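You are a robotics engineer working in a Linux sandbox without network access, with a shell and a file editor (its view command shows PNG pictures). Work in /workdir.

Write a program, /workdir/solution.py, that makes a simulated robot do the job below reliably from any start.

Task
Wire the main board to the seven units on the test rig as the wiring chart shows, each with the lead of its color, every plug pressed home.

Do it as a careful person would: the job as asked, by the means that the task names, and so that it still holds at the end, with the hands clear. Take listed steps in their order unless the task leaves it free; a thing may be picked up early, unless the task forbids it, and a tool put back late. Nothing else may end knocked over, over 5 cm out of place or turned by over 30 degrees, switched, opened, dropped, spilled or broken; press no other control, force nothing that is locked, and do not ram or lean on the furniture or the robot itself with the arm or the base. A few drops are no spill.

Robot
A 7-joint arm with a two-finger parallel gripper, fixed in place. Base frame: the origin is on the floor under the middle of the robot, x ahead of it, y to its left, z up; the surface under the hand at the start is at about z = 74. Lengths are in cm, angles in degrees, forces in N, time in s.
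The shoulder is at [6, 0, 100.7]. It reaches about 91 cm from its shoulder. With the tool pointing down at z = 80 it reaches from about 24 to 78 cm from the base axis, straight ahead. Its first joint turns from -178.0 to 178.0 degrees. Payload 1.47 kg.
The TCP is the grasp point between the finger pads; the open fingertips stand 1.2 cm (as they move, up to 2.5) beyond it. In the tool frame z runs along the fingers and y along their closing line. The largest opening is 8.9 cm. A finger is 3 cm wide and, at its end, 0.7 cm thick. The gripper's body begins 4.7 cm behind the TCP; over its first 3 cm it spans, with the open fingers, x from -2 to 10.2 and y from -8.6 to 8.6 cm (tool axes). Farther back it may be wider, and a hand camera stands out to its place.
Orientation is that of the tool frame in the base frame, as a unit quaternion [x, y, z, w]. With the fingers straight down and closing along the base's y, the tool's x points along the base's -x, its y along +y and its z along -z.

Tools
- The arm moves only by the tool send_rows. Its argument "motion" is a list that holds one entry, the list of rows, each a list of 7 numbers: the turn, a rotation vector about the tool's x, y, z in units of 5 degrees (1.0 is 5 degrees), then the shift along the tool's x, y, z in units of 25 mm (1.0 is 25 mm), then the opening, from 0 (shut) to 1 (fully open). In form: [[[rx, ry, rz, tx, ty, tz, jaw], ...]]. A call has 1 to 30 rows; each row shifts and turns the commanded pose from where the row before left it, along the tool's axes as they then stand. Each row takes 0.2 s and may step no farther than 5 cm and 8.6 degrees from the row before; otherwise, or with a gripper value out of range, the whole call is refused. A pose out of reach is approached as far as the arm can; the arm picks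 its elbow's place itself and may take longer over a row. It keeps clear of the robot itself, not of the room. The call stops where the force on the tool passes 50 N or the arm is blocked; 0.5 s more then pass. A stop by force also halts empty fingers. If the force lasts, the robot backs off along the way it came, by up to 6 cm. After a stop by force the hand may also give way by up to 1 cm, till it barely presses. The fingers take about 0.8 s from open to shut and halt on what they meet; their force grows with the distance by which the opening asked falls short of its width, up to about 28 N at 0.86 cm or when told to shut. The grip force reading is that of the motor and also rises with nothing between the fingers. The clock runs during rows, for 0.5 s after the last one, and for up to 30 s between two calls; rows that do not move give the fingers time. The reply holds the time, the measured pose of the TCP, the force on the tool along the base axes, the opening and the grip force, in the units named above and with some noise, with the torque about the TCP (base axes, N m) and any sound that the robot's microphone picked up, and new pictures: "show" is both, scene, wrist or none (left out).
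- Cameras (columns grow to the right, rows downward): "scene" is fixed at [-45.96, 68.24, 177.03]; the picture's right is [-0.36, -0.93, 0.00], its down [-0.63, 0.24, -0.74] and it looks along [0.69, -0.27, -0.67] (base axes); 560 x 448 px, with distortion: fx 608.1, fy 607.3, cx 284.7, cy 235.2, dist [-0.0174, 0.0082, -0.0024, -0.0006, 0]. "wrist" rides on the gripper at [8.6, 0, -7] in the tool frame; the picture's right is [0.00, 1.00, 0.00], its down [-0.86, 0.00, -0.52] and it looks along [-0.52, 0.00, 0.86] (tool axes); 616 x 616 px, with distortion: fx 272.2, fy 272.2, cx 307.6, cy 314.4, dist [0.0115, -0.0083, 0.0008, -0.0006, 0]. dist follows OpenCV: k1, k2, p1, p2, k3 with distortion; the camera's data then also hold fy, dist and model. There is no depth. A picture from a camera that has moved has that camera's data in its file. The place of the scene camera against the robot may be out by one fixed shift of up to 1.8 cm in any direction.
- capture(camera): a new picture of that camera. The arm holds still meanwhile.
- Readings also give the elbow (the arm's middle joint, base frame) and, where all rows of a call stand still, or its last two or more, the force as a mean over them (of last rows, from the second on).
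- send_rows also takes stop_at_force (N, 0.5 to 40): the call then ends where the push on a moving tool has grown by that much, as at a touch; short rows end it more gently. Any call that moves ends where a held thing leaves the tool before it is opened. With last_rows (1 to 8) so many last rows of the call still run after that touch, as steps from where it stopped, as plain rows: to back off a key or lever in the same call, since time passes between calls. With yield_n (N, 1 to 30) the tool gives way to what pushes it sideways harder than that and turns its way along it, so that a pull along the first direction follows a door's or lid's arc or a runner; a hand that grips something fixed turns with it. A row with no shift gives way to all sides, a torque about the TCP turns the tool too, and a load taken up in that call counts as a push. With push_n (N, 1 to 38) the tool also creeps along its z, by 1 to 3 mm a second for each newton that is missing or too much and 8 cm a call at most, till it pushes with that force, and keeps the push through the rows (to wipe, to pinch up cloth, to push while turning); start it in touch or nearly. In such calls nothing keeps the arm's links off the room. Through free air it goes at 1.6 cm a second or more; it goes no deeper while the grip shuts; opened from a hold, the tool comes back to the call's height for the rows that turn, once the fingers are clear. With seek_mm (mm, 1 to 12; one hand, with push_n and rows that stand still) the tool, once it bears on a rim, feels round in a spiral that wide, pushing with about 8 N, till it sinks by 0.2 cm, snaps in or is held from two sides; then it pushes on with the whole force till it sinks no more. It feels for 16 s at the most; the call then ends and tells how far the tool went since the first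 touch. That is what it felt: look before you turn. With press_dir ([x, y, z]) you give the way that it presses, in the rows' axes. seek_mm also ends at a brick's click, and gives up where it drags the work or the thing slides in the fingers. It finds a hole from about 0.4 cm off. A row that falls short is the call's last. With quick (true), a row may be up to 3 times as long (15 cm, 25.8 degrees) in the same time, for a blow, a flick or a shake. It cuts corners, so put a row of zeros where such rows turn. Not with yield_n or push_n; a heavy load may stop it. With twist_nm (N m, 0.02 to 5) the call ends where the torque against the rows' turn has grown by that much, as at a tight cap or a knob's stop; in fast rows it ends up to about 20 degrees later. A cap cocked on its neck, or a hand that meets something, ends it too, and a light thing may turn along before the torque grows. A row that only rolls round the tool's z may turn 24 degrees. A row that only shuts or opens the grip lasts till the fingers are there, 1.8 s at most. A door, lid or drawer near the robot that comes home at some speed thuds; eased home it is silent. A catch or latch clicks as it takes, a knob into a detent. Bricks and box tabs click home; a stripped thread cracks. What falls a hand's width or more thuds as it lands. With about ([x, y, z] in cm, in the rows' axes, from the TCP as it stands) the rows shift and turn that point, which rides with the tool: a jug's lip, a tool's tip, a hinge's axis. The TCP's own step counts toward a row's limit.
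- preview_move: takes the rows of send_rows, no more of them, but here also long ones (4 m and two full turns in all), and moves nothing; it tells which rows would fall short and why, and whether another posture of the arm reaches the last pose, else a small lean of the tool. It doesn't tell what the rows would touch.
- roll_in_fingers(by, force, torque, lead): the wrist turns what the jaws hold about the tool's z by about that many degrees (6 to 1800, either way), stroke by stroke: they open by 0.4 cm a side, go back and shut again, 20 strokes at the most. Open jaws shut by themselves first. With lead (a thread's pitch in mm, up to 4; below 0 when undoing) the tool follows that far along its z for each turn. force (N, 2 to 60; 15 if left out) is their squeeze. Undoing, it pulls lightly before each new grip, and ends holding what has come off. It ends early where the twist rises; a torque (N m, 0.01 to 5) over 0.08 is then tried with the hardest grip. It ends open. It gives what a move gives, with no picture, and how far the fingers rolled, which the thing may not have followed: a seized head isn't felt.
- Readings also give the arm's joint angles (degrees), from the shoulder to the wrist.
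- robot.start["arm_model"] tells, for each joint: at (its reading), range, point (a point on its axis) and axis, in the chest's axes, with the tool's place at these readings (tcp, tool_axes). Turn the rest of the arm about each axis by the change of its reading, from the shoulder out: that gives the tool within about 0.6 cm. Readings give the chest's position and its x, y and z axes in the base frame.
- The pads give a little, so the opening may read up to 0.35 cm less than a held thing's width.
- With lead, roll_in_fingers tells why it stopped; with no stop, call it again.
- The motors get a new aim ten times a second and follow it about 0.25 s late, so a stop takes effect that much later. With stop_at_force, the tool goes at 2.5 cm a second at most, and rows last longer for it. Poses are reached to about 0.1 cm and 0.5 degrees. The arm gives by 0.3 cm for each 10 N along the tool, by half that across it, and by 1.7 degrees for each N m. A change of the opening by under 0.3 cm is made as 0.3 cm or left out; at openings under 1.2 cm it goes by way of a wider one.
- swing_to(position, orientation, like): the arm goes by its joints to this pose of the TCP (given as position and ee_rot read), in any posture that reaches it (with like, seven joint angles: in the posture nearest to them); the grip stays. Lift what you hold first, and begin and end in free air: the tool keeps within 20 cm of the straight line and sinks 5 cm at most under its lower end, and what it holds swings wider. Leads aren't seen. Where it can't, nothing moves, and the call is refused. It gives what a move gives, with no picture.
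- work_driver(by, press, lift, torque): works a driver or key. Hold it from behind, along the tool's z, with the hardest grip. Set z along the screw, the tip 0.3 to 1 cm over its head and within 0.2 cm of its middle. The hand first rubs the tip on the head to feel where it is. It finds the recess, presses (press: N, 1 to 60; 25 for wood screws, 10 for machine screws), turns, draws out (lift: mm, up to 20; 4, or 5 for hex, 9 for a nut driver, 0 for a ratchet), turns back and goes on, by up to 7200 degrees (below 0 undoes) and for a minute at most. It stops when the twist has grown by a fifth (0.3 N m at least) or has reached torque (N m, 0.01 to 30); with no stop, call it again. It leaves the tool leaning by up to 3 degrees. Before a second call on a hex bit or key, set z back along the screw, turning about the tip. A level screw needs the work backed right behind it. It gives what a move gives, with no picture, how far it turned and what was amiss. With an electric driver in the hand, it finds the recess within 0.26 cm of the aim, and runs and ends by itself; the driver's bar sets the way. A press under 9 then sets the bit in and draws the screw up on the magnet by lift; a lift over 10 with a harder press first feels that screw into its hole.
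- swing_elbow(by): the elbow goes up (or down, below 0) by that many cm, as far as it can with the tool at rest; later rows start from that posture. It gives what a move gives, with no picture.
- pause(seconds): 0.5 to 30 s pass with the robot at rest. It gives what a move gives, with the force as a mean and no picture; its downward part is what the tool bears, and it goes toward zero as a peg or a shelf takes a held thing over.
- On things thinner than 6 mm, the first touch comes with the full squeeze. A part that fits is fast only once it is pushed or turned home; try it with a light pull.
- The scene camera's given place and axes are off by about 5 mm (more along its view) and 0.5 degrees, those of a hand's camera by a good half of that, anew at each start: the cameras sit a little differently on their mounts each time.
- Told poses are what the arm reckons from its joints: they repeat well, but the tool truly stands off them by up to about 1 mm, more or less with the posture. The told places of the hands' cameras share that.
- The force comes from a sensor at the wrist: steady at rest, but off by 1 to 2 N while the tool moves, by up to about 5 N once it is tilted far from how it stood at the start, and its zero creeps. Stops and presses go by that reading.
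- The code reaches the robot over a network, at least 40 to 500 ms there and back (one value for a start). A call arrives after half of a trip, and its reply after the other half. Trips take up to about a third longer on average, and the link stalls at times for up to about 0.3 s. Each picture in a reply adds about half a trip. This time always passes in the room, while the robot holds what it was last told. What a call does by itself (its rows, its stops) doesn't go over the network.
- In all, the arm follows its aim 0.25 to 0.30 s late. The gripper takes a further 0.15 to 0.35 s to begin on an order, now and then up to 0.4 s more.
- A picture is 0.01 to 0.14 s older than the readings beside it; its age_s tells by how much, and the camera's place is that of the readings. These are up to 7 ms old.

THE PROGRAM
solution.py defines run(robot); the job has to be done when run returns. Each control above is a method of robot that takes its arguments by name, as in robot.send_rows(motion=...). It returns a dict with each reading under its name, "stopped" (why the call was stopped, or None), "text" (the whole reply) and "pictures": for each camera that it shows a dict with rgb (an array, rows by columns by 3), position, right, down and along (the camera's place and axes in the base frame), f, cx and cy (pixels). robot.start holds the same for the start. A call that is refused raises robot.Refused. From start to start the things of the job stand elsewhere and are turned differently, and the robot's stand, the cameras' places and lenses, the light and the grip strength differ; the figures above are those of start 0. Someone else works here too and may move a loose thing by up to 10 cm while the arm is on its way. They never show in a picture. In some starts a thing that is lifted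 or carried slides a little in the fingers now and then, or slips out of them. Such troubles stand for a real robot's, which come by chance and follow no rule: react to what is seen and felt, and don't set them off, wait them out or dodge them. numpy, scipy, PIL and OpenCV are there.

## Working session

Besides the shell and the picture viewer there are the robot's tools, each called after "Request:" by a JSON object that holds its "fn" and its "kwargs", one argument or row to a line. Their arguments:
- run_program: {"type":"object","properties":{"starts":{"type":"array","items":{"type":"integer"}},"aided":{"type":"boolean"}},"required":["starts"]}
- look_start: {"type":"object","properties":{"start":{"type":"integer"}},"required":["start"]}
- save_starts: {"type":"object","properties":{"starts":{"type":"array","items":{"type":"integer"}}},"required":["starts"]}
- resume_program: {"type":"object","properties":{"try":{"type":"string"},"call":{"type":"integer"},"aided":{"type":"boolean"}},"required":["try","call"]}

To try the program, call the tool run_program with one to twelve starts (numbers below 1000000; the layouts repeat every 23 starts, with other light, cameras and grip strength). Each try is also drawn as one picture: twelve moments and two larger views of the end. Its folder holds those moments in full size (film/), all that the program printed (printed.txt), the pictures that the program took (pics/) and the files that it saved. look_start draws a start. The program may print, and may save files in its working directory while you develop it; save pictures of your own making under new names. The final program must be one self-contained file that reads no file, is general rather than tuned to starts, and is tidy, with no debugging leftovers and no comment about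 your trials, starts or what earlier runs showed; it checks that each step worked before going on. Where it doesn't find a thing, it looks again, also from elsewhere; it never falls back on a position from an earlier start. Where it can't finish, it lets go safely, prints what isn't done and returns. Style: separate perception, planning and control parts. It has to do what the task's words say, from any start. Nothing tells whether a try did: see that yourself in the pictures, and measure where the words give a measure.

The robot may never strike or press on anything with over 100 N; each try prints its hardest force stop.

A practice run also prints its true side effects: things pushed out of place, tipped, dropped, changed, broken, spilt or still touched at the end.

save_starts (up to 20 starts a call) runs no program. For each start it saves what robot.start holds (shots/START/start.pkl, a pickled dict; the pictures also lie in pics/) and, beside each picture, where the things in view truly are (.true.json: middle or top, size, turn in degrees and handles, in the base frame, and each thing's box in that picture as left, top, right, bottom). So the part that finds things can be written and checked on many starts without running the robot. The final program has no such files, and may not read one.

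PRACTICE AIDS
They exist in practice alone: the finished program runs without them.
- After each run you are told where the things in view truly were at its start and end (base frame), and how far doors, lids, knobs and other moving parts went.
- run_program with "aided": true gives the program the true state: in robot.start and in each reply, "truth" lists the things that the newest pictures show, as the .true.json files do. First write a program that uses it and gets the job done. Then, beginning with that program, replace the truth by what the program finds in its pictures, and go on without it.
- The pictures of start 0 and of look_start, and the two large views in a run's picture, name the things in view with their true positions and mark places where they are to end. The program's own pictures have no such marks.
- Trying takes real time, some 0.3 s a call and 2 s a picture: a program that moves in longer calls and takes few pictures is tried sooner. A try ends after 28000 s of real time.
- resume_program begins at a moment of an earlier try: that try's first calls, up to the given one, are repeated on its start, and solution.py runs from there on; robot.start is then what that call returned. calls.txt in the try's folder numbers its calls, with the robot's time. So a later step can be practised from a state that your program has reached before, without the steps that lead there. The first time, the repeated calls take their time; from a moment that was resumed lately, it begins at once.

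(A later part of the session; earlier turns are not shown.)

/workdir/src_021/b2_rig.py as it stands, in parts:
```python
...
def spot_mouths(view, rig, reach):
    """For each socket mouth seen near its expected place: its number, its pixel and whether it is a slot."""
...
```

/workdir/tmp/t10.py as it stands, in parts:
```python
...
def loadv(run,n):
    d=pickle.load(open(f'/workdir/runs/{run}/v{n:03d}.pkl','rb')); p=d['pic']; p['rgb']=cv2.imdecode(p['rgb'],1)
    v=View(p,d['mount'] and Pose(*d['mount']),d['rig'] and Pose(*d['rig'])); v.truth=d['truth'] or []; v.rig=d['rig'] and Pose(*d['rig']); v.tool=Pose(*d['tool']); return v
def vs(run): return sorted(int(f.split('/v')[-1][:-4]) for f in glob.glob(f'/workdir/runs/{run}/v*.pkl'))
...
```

View /workdir/tmp/a.png

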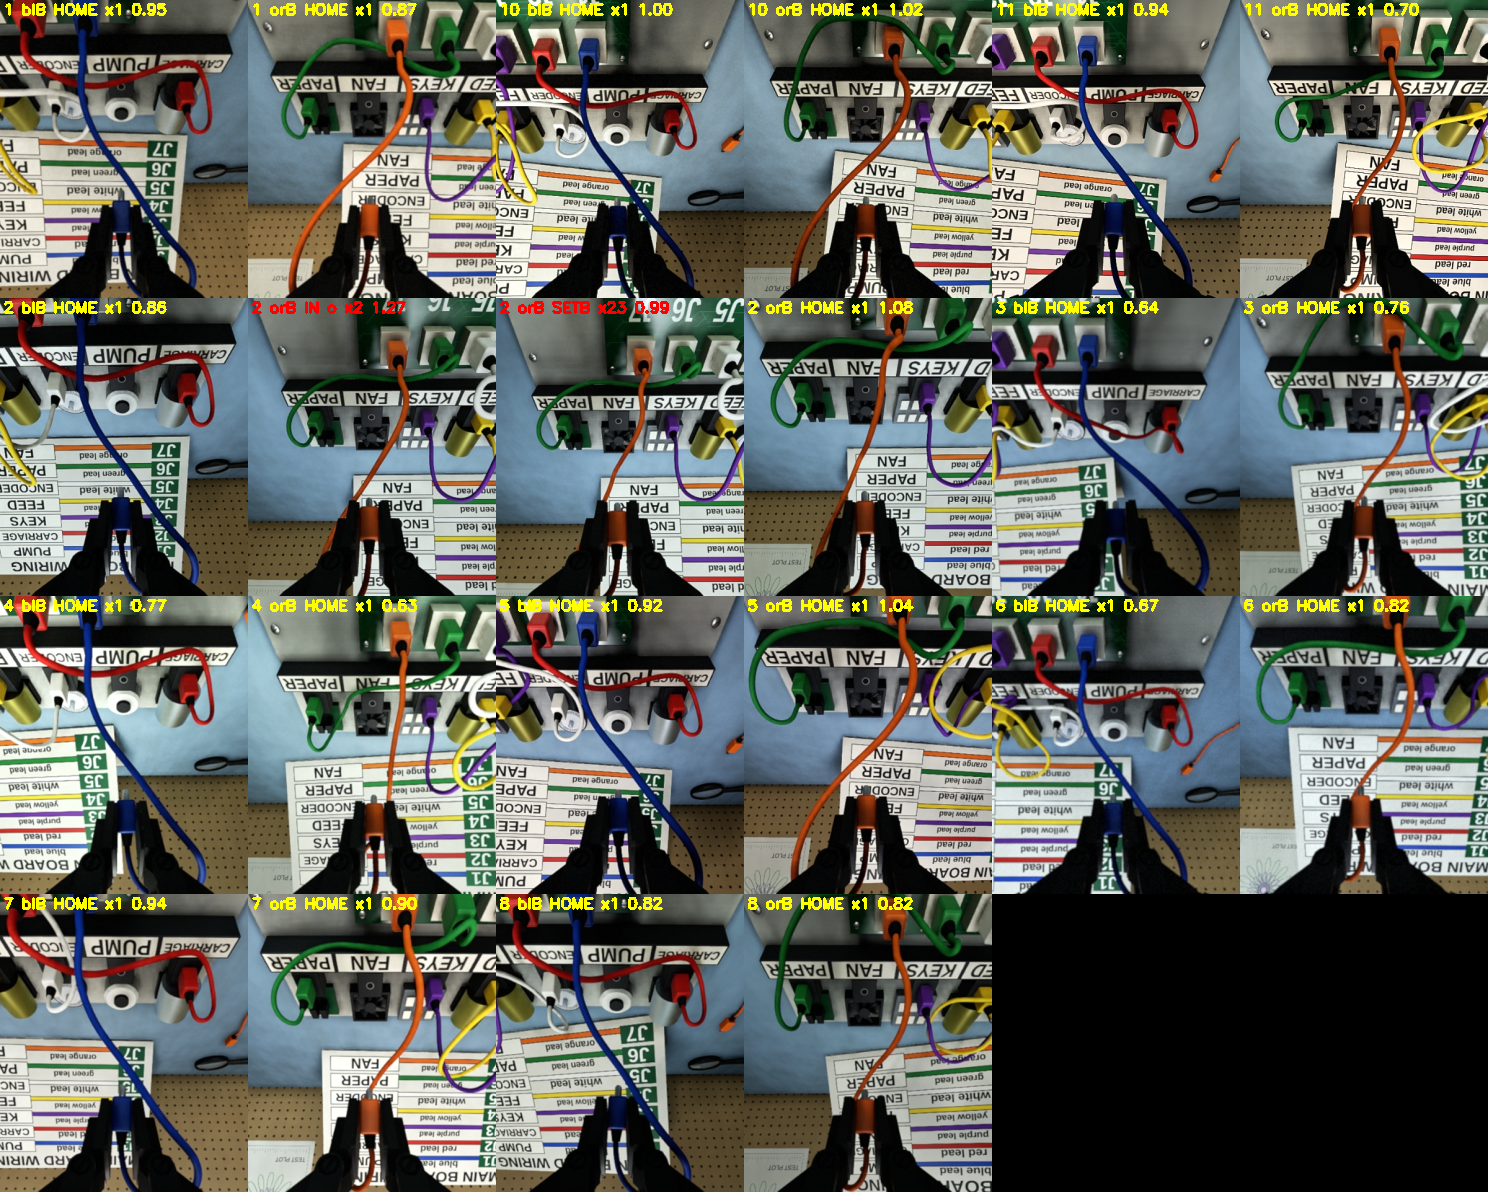

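```bash
cd /workdir; cat src/b2_rig.py; cat tmp/ld.py; cat > tmp/t81.py <<'EOF'
# mouths seen in the views of each check
exec(open('/workdir/tmp/t10.py').read())
import sys,re
for f in sorted(glob.glob(f'/workdir/runs/{sys.argv[1]}/log.txt')):
    run=f.split('/')[3]; V=vs(run)
    for l in open(f):
        if '] check' in l:
            n=int(l[1:].split()[0]); ns=[k for k in V if k<=n][-5:]
            d=pickle.load(open(f'/workdir/runs/{run}/v{ns[0]:03d}.pkl','rb')); seated=d['seated']
            M={}
            for i,k in enumerate(ns):
                for idx,_,slot in spot_mouths(loadv(run,k),loadv(run,k).rig,0.2): M.setdefault(idx,[]).append(f"{i}{'f' if slot else 'r'}")
            out=eval(l.split('out')[-1])
            print(run[1:],n,'seated+mouth',{k:''.join(v) for k,v in M.items() if k in seated},'| empty',{k:''.join(M.get(k,[])) for k in range(14) if k not in seated},'struck',[k for k in out if k in seated])
EOF
python tmp/t81.py '021*'
```

```text
# ---------------------------------------------------------------- perception: the rig

# The rig's frame: origin on the bench under J4, x along the row toward J7, y toward the units.
# The board's sockets come first, from J1 on; then the units' sockets, in the same direction.
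COUNT = 7
SOCKETS = np.array([[3.6 * (i - 3), 0.0, 3.8] for i in range(COUNT)] +
                   [[6.4 * (i - 3), 6.8, 3.4] for i in range(COUNT)])
PATCH_PITCH = 0.05


def on_rig(rig, place):
    along, away, _ = rig.into(place)
    return abs(along) < 23 and -7.5 < away < 14.5


def grey(view):
    return view.rgb.astype(np.float32).mean(axis=2)


def peak(scores):
    """The column and row of the highest score, to a fraction of a pixel, and that score."""
    _, best, _, (col, row) = cv2.minMaxLoc(scores)
    place = np.array([col, row], float)
    if 0 < col < scores.shape[1] - 1 and 0 < row < scores.shape[0] - 1:
        for axis, (a, b) in enumerate((scores[row, [col - 1, col + 1]], scores[[row - 1, row + 1], col])):
            place[axis] += 0.5 * (a - b) / min(a - 2 * best + b, -1e-9)
    return place, best


def align_row(view, rig):
    """The rig's frame, refined by the row of white sockets, and how well they match."""
    pitch, reach = 0.1, 4.0
    xs, ys = np.arange(-13.2, 13.25, pitch), np.arange(-1.8, 1.85, pitch)
    x, y = np.meshgrid((xs + 1.8) % 3.6 - 1.8, ys)
    pattern = (np.maximum(abs(x), abs(y)) < 1.25) & (np.hypot(x, y) > 0.4) & (abs(xs) < 12.2)
    whiteness = view.rgb.min(axis=2).astype(np.float32)
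    found = []
    for angle in np.arange(-7.0, 7.1, 1.0):
        frame = rig @ Pose(UP * SOCKETS[0, 2], turn(UP, angle))
        flat = view.sample(whiteness, grid(frame, np.arange(xs[0] - reach, xs[-1] + reach, pitch),
                                           np.arange(ys[0] - reach, ys[-1] + reach, pitch)))
        place, score = peak(cv2.matchTemplate(flat, pattern.astype(np.float32), cv2.TM_CCOEFF_NORMED))
        found.append((Pose(frame.out(np.r_[place * pitch - reach, -SOCKETS[0, 2]]), frame.R), score))
    return max(found, key=lambda item: item[1])


def mouth_pattern(on_board, slot):
    """What a socket's mouth looks like: dark in white on the board, a bright rim in black at a unit."""
    x, y = np.meshgrid(*[np.arange(-0.95, 0.96, PATCH_PITCH)] * 2)
    beyond = np.maximum(abs(x) - 0.33, abs(y) - 0.72) if slot else np.hypot(x, y) - 0.34
    pattern = beyond > 0 if on_board else np.where(beyond > 0.06, 0.35, np.where(beyond > -0.03, 1.0, 0.0))
    return cv2.GaussianBlur(pattern.astype(np.float32), (0, 0), 1.2)


def spot_mouths(view, rig, reach):
    """For each socket mouth seen near its expected place: its number, its pixel and whether it is a slot."""
    image, spots = grey(view), []
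    steps = np.arange(-0.95 - reach, 0.96 + reach, PATCH_PITCH)
    for index, place in enumerate(SOCKETS):
        frame = rig @ Pose(place, np.eye(3))
        if view.scale(frame.p) < 9:
            continue
        patch = view.sample(image, grid(frame, steps, steps))
        matches = [peak(cv2.matchTemplate(patch, mouth_pattern(index < COUNT, slot), cv2.TM_CCOEFF_NORMED))
                   for slot in (False, True)]
        slot = bool(matches[1][1] > matches[0][1])
        shift, score = matches[slot]
        if score > (0.8 if index < COUNT else 0.55):
            spots.append((index, view.project(frame.out(np.r_[shift * PATCH_PITCH - reach, 0])), slot))
    return spots


def calibrate(views, rig):
    """The rig's frame and the hand camera's mounting error from views in different wrist poses.

    Also returns each socket's balance of votes for being a slot, and how many views agree with the result."""
    def unpack(x):
        return rig @ Pose(x[:3], turn(UP, x[3])), Pose(x[4:7], from_rotvec(np.radians(x[7:10])))

    def misses(x):
        frame, mount = unpack(x)
        return [view.project(frame.out(SOCKETS[index]), view.told @ mount) - pixel for view, index, pixel, _ in spots]

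    def residuals(x):
        return np.r_[np.ravel(misses(x)), x[4:7] / 0.3, x[7:10] / 0.3]

    x = np.zeros(10)
    for reach in (0.9, 0.5):
        frame, mount = unpack(x)
        for view in views:
            view.camera = view.told @ mount
        spots = [(view, *spot) for view in views for spot in spot_mouths(view, frame, reach)]
        x = least_squares(residuals, x, loss="soft_l1", f_scale=0.7).x
    frame, mount = unpack(x)
    good = [spot for spot, miss in zip(spots, misses(x)) if np.linalg.norm(miss) < 2.5]
    slots = [sum(1 if slot else -1 for _, index, _, slot in good if index == i) for i in range(len(SOCKETS))]
    for view in views:
        view.camera = view.told @ mount
    return frame, mount, slots, sum(sum(spot[0] is view for spot in good) >= 5 for view in views)

import glob,pickle,json,time
for _f in sorted(glob.glob('/workdir/src/[abc]*.py')): exec(open(_f).read())
np.set_printoptions(precision=2,suppress=True,linewidth=200)
def reps(run,pat='*'): return [pickle.load(open(f,'rb')) for f in sorted(glob.glob(f'/workdir/runs/{run}/rep_{pat}.pkl'))]
def save(n,im): cv2.imwrite(n,np.ascontiguousarray(im[...,::-1]) if im.ndim==3 else im)
def tile(L,cols):
    L=list(L)
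    while len(L)%cols: L.append(L[0]*0)
    return np.vstack([np.hstack(L[i:i+cols]) for i in range(0,len(L),cols)])
21_start0 604 seated+mouth {} | empty {0: '0r1r2r', 6: '0r1r2r', 7: '', 8: '', 12: ''} struck [9]
21_start1 580 seated+mouth {} | empty {} struck []
21_start10 829 seated+mouth {} | empty {} struck []
21_start11 635 seated+mouth {} | empty {} struck []
21_start11 689 seated+mouth {} | empty {} struck []
21_start2 1012 seated+mouth {10: '0r3r'} | empty {} struck [10]
21_start3 661 seated+mouth {} | empty {} struck []
21_start4 805 seated+mouth {} | empty {} struck []
21_start5 378 seated+mouth {} | empty {0: '0r1r2r3r4r', 1: '0r1r2r3r', 2: '0f1f2f3f4f', 3: '0r1r2r3r4r', 4: '0f1f2f3f4f', 6: '0r1r2r3r', 7: '3r4r', 8: '1r2r3r4r', 9: '1f2f3f', 10: '2r3r4r', 11: '4f', 12: '3r4r'} struck []
21_start5 953 seated+mouth {} | empty {} struck []
21_start5 1124 seated+mouth {} | empty {} struck []
21_start5 1154 seated+mouth {} | empty {} struck []
21_start5 1180 seated+mouth {} | empty {} struck []
21_start6 822 seated+mouth {} | empty {} struck []
21_start6 879 seated+mouth {} | empty {} struck []
21_start6 937 seated+mouth {} | empty {} struck []
21_start6 1019 seated+mouth {} | empty {} struck []
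21_start7 781 seated+mouth {} | empty {} struck []
21_start7 861 seated+mouth {} | empty {} struck []
21_start7 1028 seated+mouth {5: '1f'} | empty {} struck [5]
21_start8 513 seated+mouth {} | empty {0: '0r1r2r3r4r', 1: '0r1r2r3r', 3: '0r1r2r3r4r', 4: '0f1f2f3f4f', 6: '0r1r2r', 7: '3r4r', 8: '3r4r', 9: '3f', 10: '1r3r4r', 12: '3r4r'} struck []
21_start8 997 seated+mouth {} | empty {} struck [9]
21_start9 453 seated+mouth {4: '0f1f2f3f'} | empty {0: '0r1r2r3r', 1: '0r1r2r3r', 3: '0r1r2r3r', 6: '0r1r2r3r', 7: '', 8: '', 10: '', 12: '3r'} struck [4]
```

```bash
cd /workdir; grep -h "press.*r-4.*r-4.*r-4.*snap" runs/021_start*/log.txt runs/019_start*/log.txt | cut -c1-260 | sed -E 's/ +/ /g'; echo; grep -c "swing" runs/021_start*/log.txt | tr '\n' ' '; cat runs/021_start*/calls.txt | grep -c swing_to; grep -h " swing " runs/021_start*/log.txt | awk '{print $(NF-1)}' | sort -n | tr '\n' ' '
```

```text
[624 1202s] press 0.92/0 0.78/2 0.76/8 0.68/10 0.64/12 0.60/15 0.59/20 0.58/23 0.38/23r-4 -0.15/17r-4 -0.16/22 -0.34/22r-4 -0.49/22r-4 -0.23/23r+8 -0.12/21r+6 -0.38/13snapr+5 -0.38/19 -0.39/23
[690 1218s] press 1.02/1 0.92/3 0.79/6 0.75/10 0.61/12 0.56/15 0.51/17 0.31/18 0.31/20 0.29/24 0.18/24r-4 0.06/24r-4 -0.04/25r-4 -0.18/26r-4 0.01/22r+8 0.18/21r+6 0.34/22r+5 0.41/23r+5 0.20/19r-8 0.13/22snap
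[229 420s] press 1.21/0 1.04/1 0.96/4 0.93/10 0.92/14 0.87/18 0.83/21 0.68/21r-4 0.57/21r-4 0.43/19r-4 0.26/19 0.21/24 -0.18/19r-4 -0.18/24 -0.03/22snapr+8
[919 1573s] press 0.95/-0 0.71/2 0.60/5 0.49/7 0.45/11 0.40/15 0.31/18 0.27/22 -0.08/16r-4 -0.11/21 -0.28/19r-4 -0.29/23 -0.45/24r-4 -0.54/28r-4 -0.32/25r+8 -0.12/24r+6 0.06/24r+5 0.21/24r+5 -0.14/20r-8 -0.15/25 -0.17/30 -0.28/33snap
[168 322s] press 1.03/0 0.89/2 0.79/6 0.70/9 0.58/12 0.54/14 0.47/17 0.45/21 0.29/21r-4 0.15/21r-4 -0.01/21r-4 -0.18/22r-4 -0.04/17r+8 -0.07/21 -0.10/17snapr+6 -0.11/21
[288 615s] press 1.35/0 1.27/5 1.26/11 1.05/17 1.03/17 0.98/23 0.85/22r-4 0.55/16r-4 0.46/21 0.16/16r-4 0.06/21snap
[339 649s] press 0.87/-0 0.82/3 0.57/7 0.54/10 0.43/13 0.34/18 0.29/22 0.21/21r-4 0.12/22r-4 0.02/23r-4 -0.10/25r-4 0.13/22r+8 0.24/20r+6 0.21/24 -0.15/11snapr+5 -0.15/18 -0.18/25
[267 489s] press 1.13/0 0.97/2 0.88/5 0.84/10 0.81/14 0.60/15 0.56/19 0.38/20 0.34/23 0.20/23r-4 0.13/24r-4 0.01/24r-4 -0.15/24r-4 0.03/22r+8 0.17/21r+6 0.25/19r+5 0.24/25 0.23/23r+5 -0.02/21snapr-8
[754 1403s] press 0.86/0 0.67/2 0.57/4 0.50/7 0.38/9 0.32/11 0.24/14 0.02/14 0.02/18 0.01/21 -0.05/22r-4 -0.11/23r-4 -0.17/24r-4 -0.21/28r-4 -0.02/23r+8 -0.04/18r+6 -0.05/24 -0.03/21snapr+5

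runs/021_start0/log.txt:2 runs/021_start1/log.txt:1 runs/021_start10/log.txt:2 runs/021_start11/log.txt:0 runs/021_start2/log.txt:5 runs/021_start3/log.txt:1 runs/021_start4/log.txt:0 runs/021_start5/log.txt:0 runs/021_start6/log.txt:0 runs/021_start7/log.txt:0 runs/021_start8/log.txt:1 runs/021_start9/log.txt:0 993
15.0 15.0 29.0 33.0 41.0 49.0 49.0 50.0 59.0 156.0 173.0 
```

```bash
cd /workdir; cat tmp/fake.py; cat tmp/sub.py
```

```text
import sys,glob,pickle,json,time
for _f in sorted(glob.glob('/workdir/src/[a-e]*.py')): exec(open(_f).read())
np.set_printoptions(precision=1,suppress=True,linewidth=220)
W=[('blue',0,0,1),('red',0,1,0),('purple',1,2,4),('yellow',0,3,3),('white',1,4,2),('green',1,5,6),('orange',0,6,5)]
LEADS=[Lead(c,FLAT_BODY if f else ROUND_BODY,j,7+u) for c,f,j,u in W]
class Fake:
    class Refused(Exception): pass
    def __init__(s,st): s.start=st; s.k=Kinematics(st); s.q=np.array(st['joint angles']); s.t=0; s.w=8.9; s.nsw=0; s.maxq4=0
    def pose(s): p,R=s.k.forward(s.q[None])[:2]; return Pose(p[0],R[0])
    def rep(s):
        P=s.pose(); return {'position':P.p,'ee_rot':Rotation.from_matrix(P.R).as_quat(),'joint angles':s.q,'ft_force':np.zeros(3),'width':s.w,'stopped':None,'heard':'snap','text':''}
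    def preview_move(s,motion): return {'text':''}
    def send_rows(s,motion,**k):
        P=s.pose()
        for r in motion[0]:
            P=P@Pose(np.array(r[3:6])*2.5,from_rotvec(np.radians(np.array(r[:3])*5))); s.q=s.k.inverse(P,s.q[None],4)[0][0]; s.t+=.2
        s.t+=.8; s.w=max(r[6]*8.9,s.grip); return s.rep()
    def swing_to(s,position,orientation,like):
        s.t+=1.3+np.abs(s.q-like).max()/55; s.q=np.array(like); s.nsw+=1; s.maxq4=max(s.maxq4,like[3]); return s.rep()
def layout(k,rng):
    st=pickle.load(open(f'/workdir/shots/{k}/start.pkl','rb')); v=View(st['pictures']['scene']); rig,_=locate_board(v); ch,sc=locate_chart(v,rig)
    t=json.load(open(glob.glob(f'/workdir/shots/{k}/pics/*scene*.true.json')[0])); t=t if isinstance(t,list) else t.get('things',t)
    loose={}
    for l in LEADS:
        P=[np.array(x['centre']) for x in t if x['name']==l.colour+' plug']
        if len(P)<2:
            u=-rng.uniform(28,48); v0=rng.uniform(-17,2); P=[rig.out([u,v0,.7]),rig.out([u+rng.normal(0,3),v0+28.4,.7])]
        loose[l.colour]=[Pose(a,plug_axes(heading(a-b)+rng.normal(0,6))) for a,b in (P,P[::-1])]
    return st,rig,ch,loose
def survey(s,*a):
    s.rig=T[1]; furnish(s.room,s.rig); put_chart(s.room,T[2],3.0)
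    s.view([0, 3, 3.7], 24, tilt=-12); s.view([0, 22, 13], 36, tilt=-35); [s.view([0, 3, 3.7], 22, side, 25) for side in (0, -90)]
    put_chart(s.room,T[2],.3); s.leads=LEADS
    for c,P in T[3].items(): s.records[c].plugs=[Sighting(p,False) for p in P]
def scan(s,spot):
    s.view([*spot,0],39,tilt=-18)
    for c,P in T[3].items(): s.records[c].plugs=[Sighting(p,False) for p in P]
def inspect(s,lead,place,side,reach):
    way=s.arm.reach_any(stereo_ways(place,side)); s.arm.move(way[1:])
    if lead.board in s.seated:
        place=s.rig.out(np.r_[s.rig.into(place)[:2],1])
        r=rng; pitch=r.uniform(0,30); P=Pose(place+[r.normal(0,1.5),r.normal(0,1.5),0],plug_axes(heading(place-s.seated[lead.board].p)+r.normal(0,20),pitch,r.uniform(0,180) if pitch>12 else 90*r.integers(2)))
        return P.moved(-UP*hover(lead,P))
    P=min(T[3][lead.colour],key=lambda p:np.linalg.norm(p.p-place)); return P.moved(-UP*hover(lead,P))
Bench.survey,Bench.scan,Bench.inspect=survey,scan,inspect
_shut,_carry=Hand.confirm,Hand.carry
def shut(s,lead,grip,t): f.grip=s.arm.width=grip.width; s.lead=lead; _shut(s,lead,grip,t)
def carry(s,ways):
    e=_carry(s,ways); l=s.lead; grip=s.grip
    if e.p[2]<77: T[3][l.colour]=[e.moved([0,0,-.15]),e.at([0,0,-28]).turned([1,0,0],180).moved([0,0,-.15])]
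    out.append(f"{l.colour[:3]}{'B' if l.board in s.bench.seated else 'A' if e.p[2]>77 else 'R'}:{np.degrees(np.arctan2(grip.hold.R[2,2],-grip.hold.R[0,2])):.0f}/{wrap(attitude(s.bench.rig.inverse()@e)[0]):.0f}"); return e
Hand.confirm,Hand.carry=shut,carry
follow_plug=lambda v,l,p,w:p
Bench.look=lambda s:None
spot_mouths=lambda *a:[]
fit_seated=lambda v,l,seat:(seat.moved(UP*(rng.random()<.15)),1)
_ts=Hand.take_seated
def ts(s,lead,k,w): _ts(s,lead,k,w); g=s.grip; out.append(f"P{k}:{np.degrees(np.arctan2(g.hold.R[2,2],-g.hold.R[0,2])):.0f}/{wrap(attitude(s.bench.rig.inverse()@g.plug)[0]):.0f}")
Hand.take_seated=ts
_lg=Bench.view
def lg(s,t,d,*a,**k):
    _lg(s,t,d,*a,**k)
    if 'rolls' in k and k['tilt']<-40 and 0: c=s.rig.inverse()@s.arm.pose; out.extend([f"{c.out(CAMERA).round()}{c.R[2,0]:.1f}",'|'])
Bench.view=lg
if __name__=='__main__':
  for k in map(int,sys.argv[1:]):
    rng=np.random.default_rng(k); T=layout(k%12,rng); f=Fake(T[0]); f.grip=0; j=Job(f); t=time.time(); out=[]
    try: j.work()
    except Setback as e: print('!!',e)
    print(k,'seated',len(j.bench.seated),f'sim {f.t:.0f} real {time.time()-t:.0f} swings {f.nsw} q4 {f.maxq4:.0f}',' '.join(out),flush=True)
def sub(path, old, new, count=1):
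    s=open(path).read(); assert s.count(old)==count, (path, old, s.count(old))
    open(path,'w').write(s.replace(old,new))
def cut(path, first, upto, new=''):
    s=open(path).read(); a=s.index(first); b=s.index(upto,a); open(path,'w').write(s[:a]+new+s[b:])
E='/workdir/src/e_job.py'; D='/workdir/src/d_arm.py'; C='/workdir/src/c_plan.py'; K='/workdir/src/c_kin.py'; B4='/workdir/src/b4_plug.py'
```

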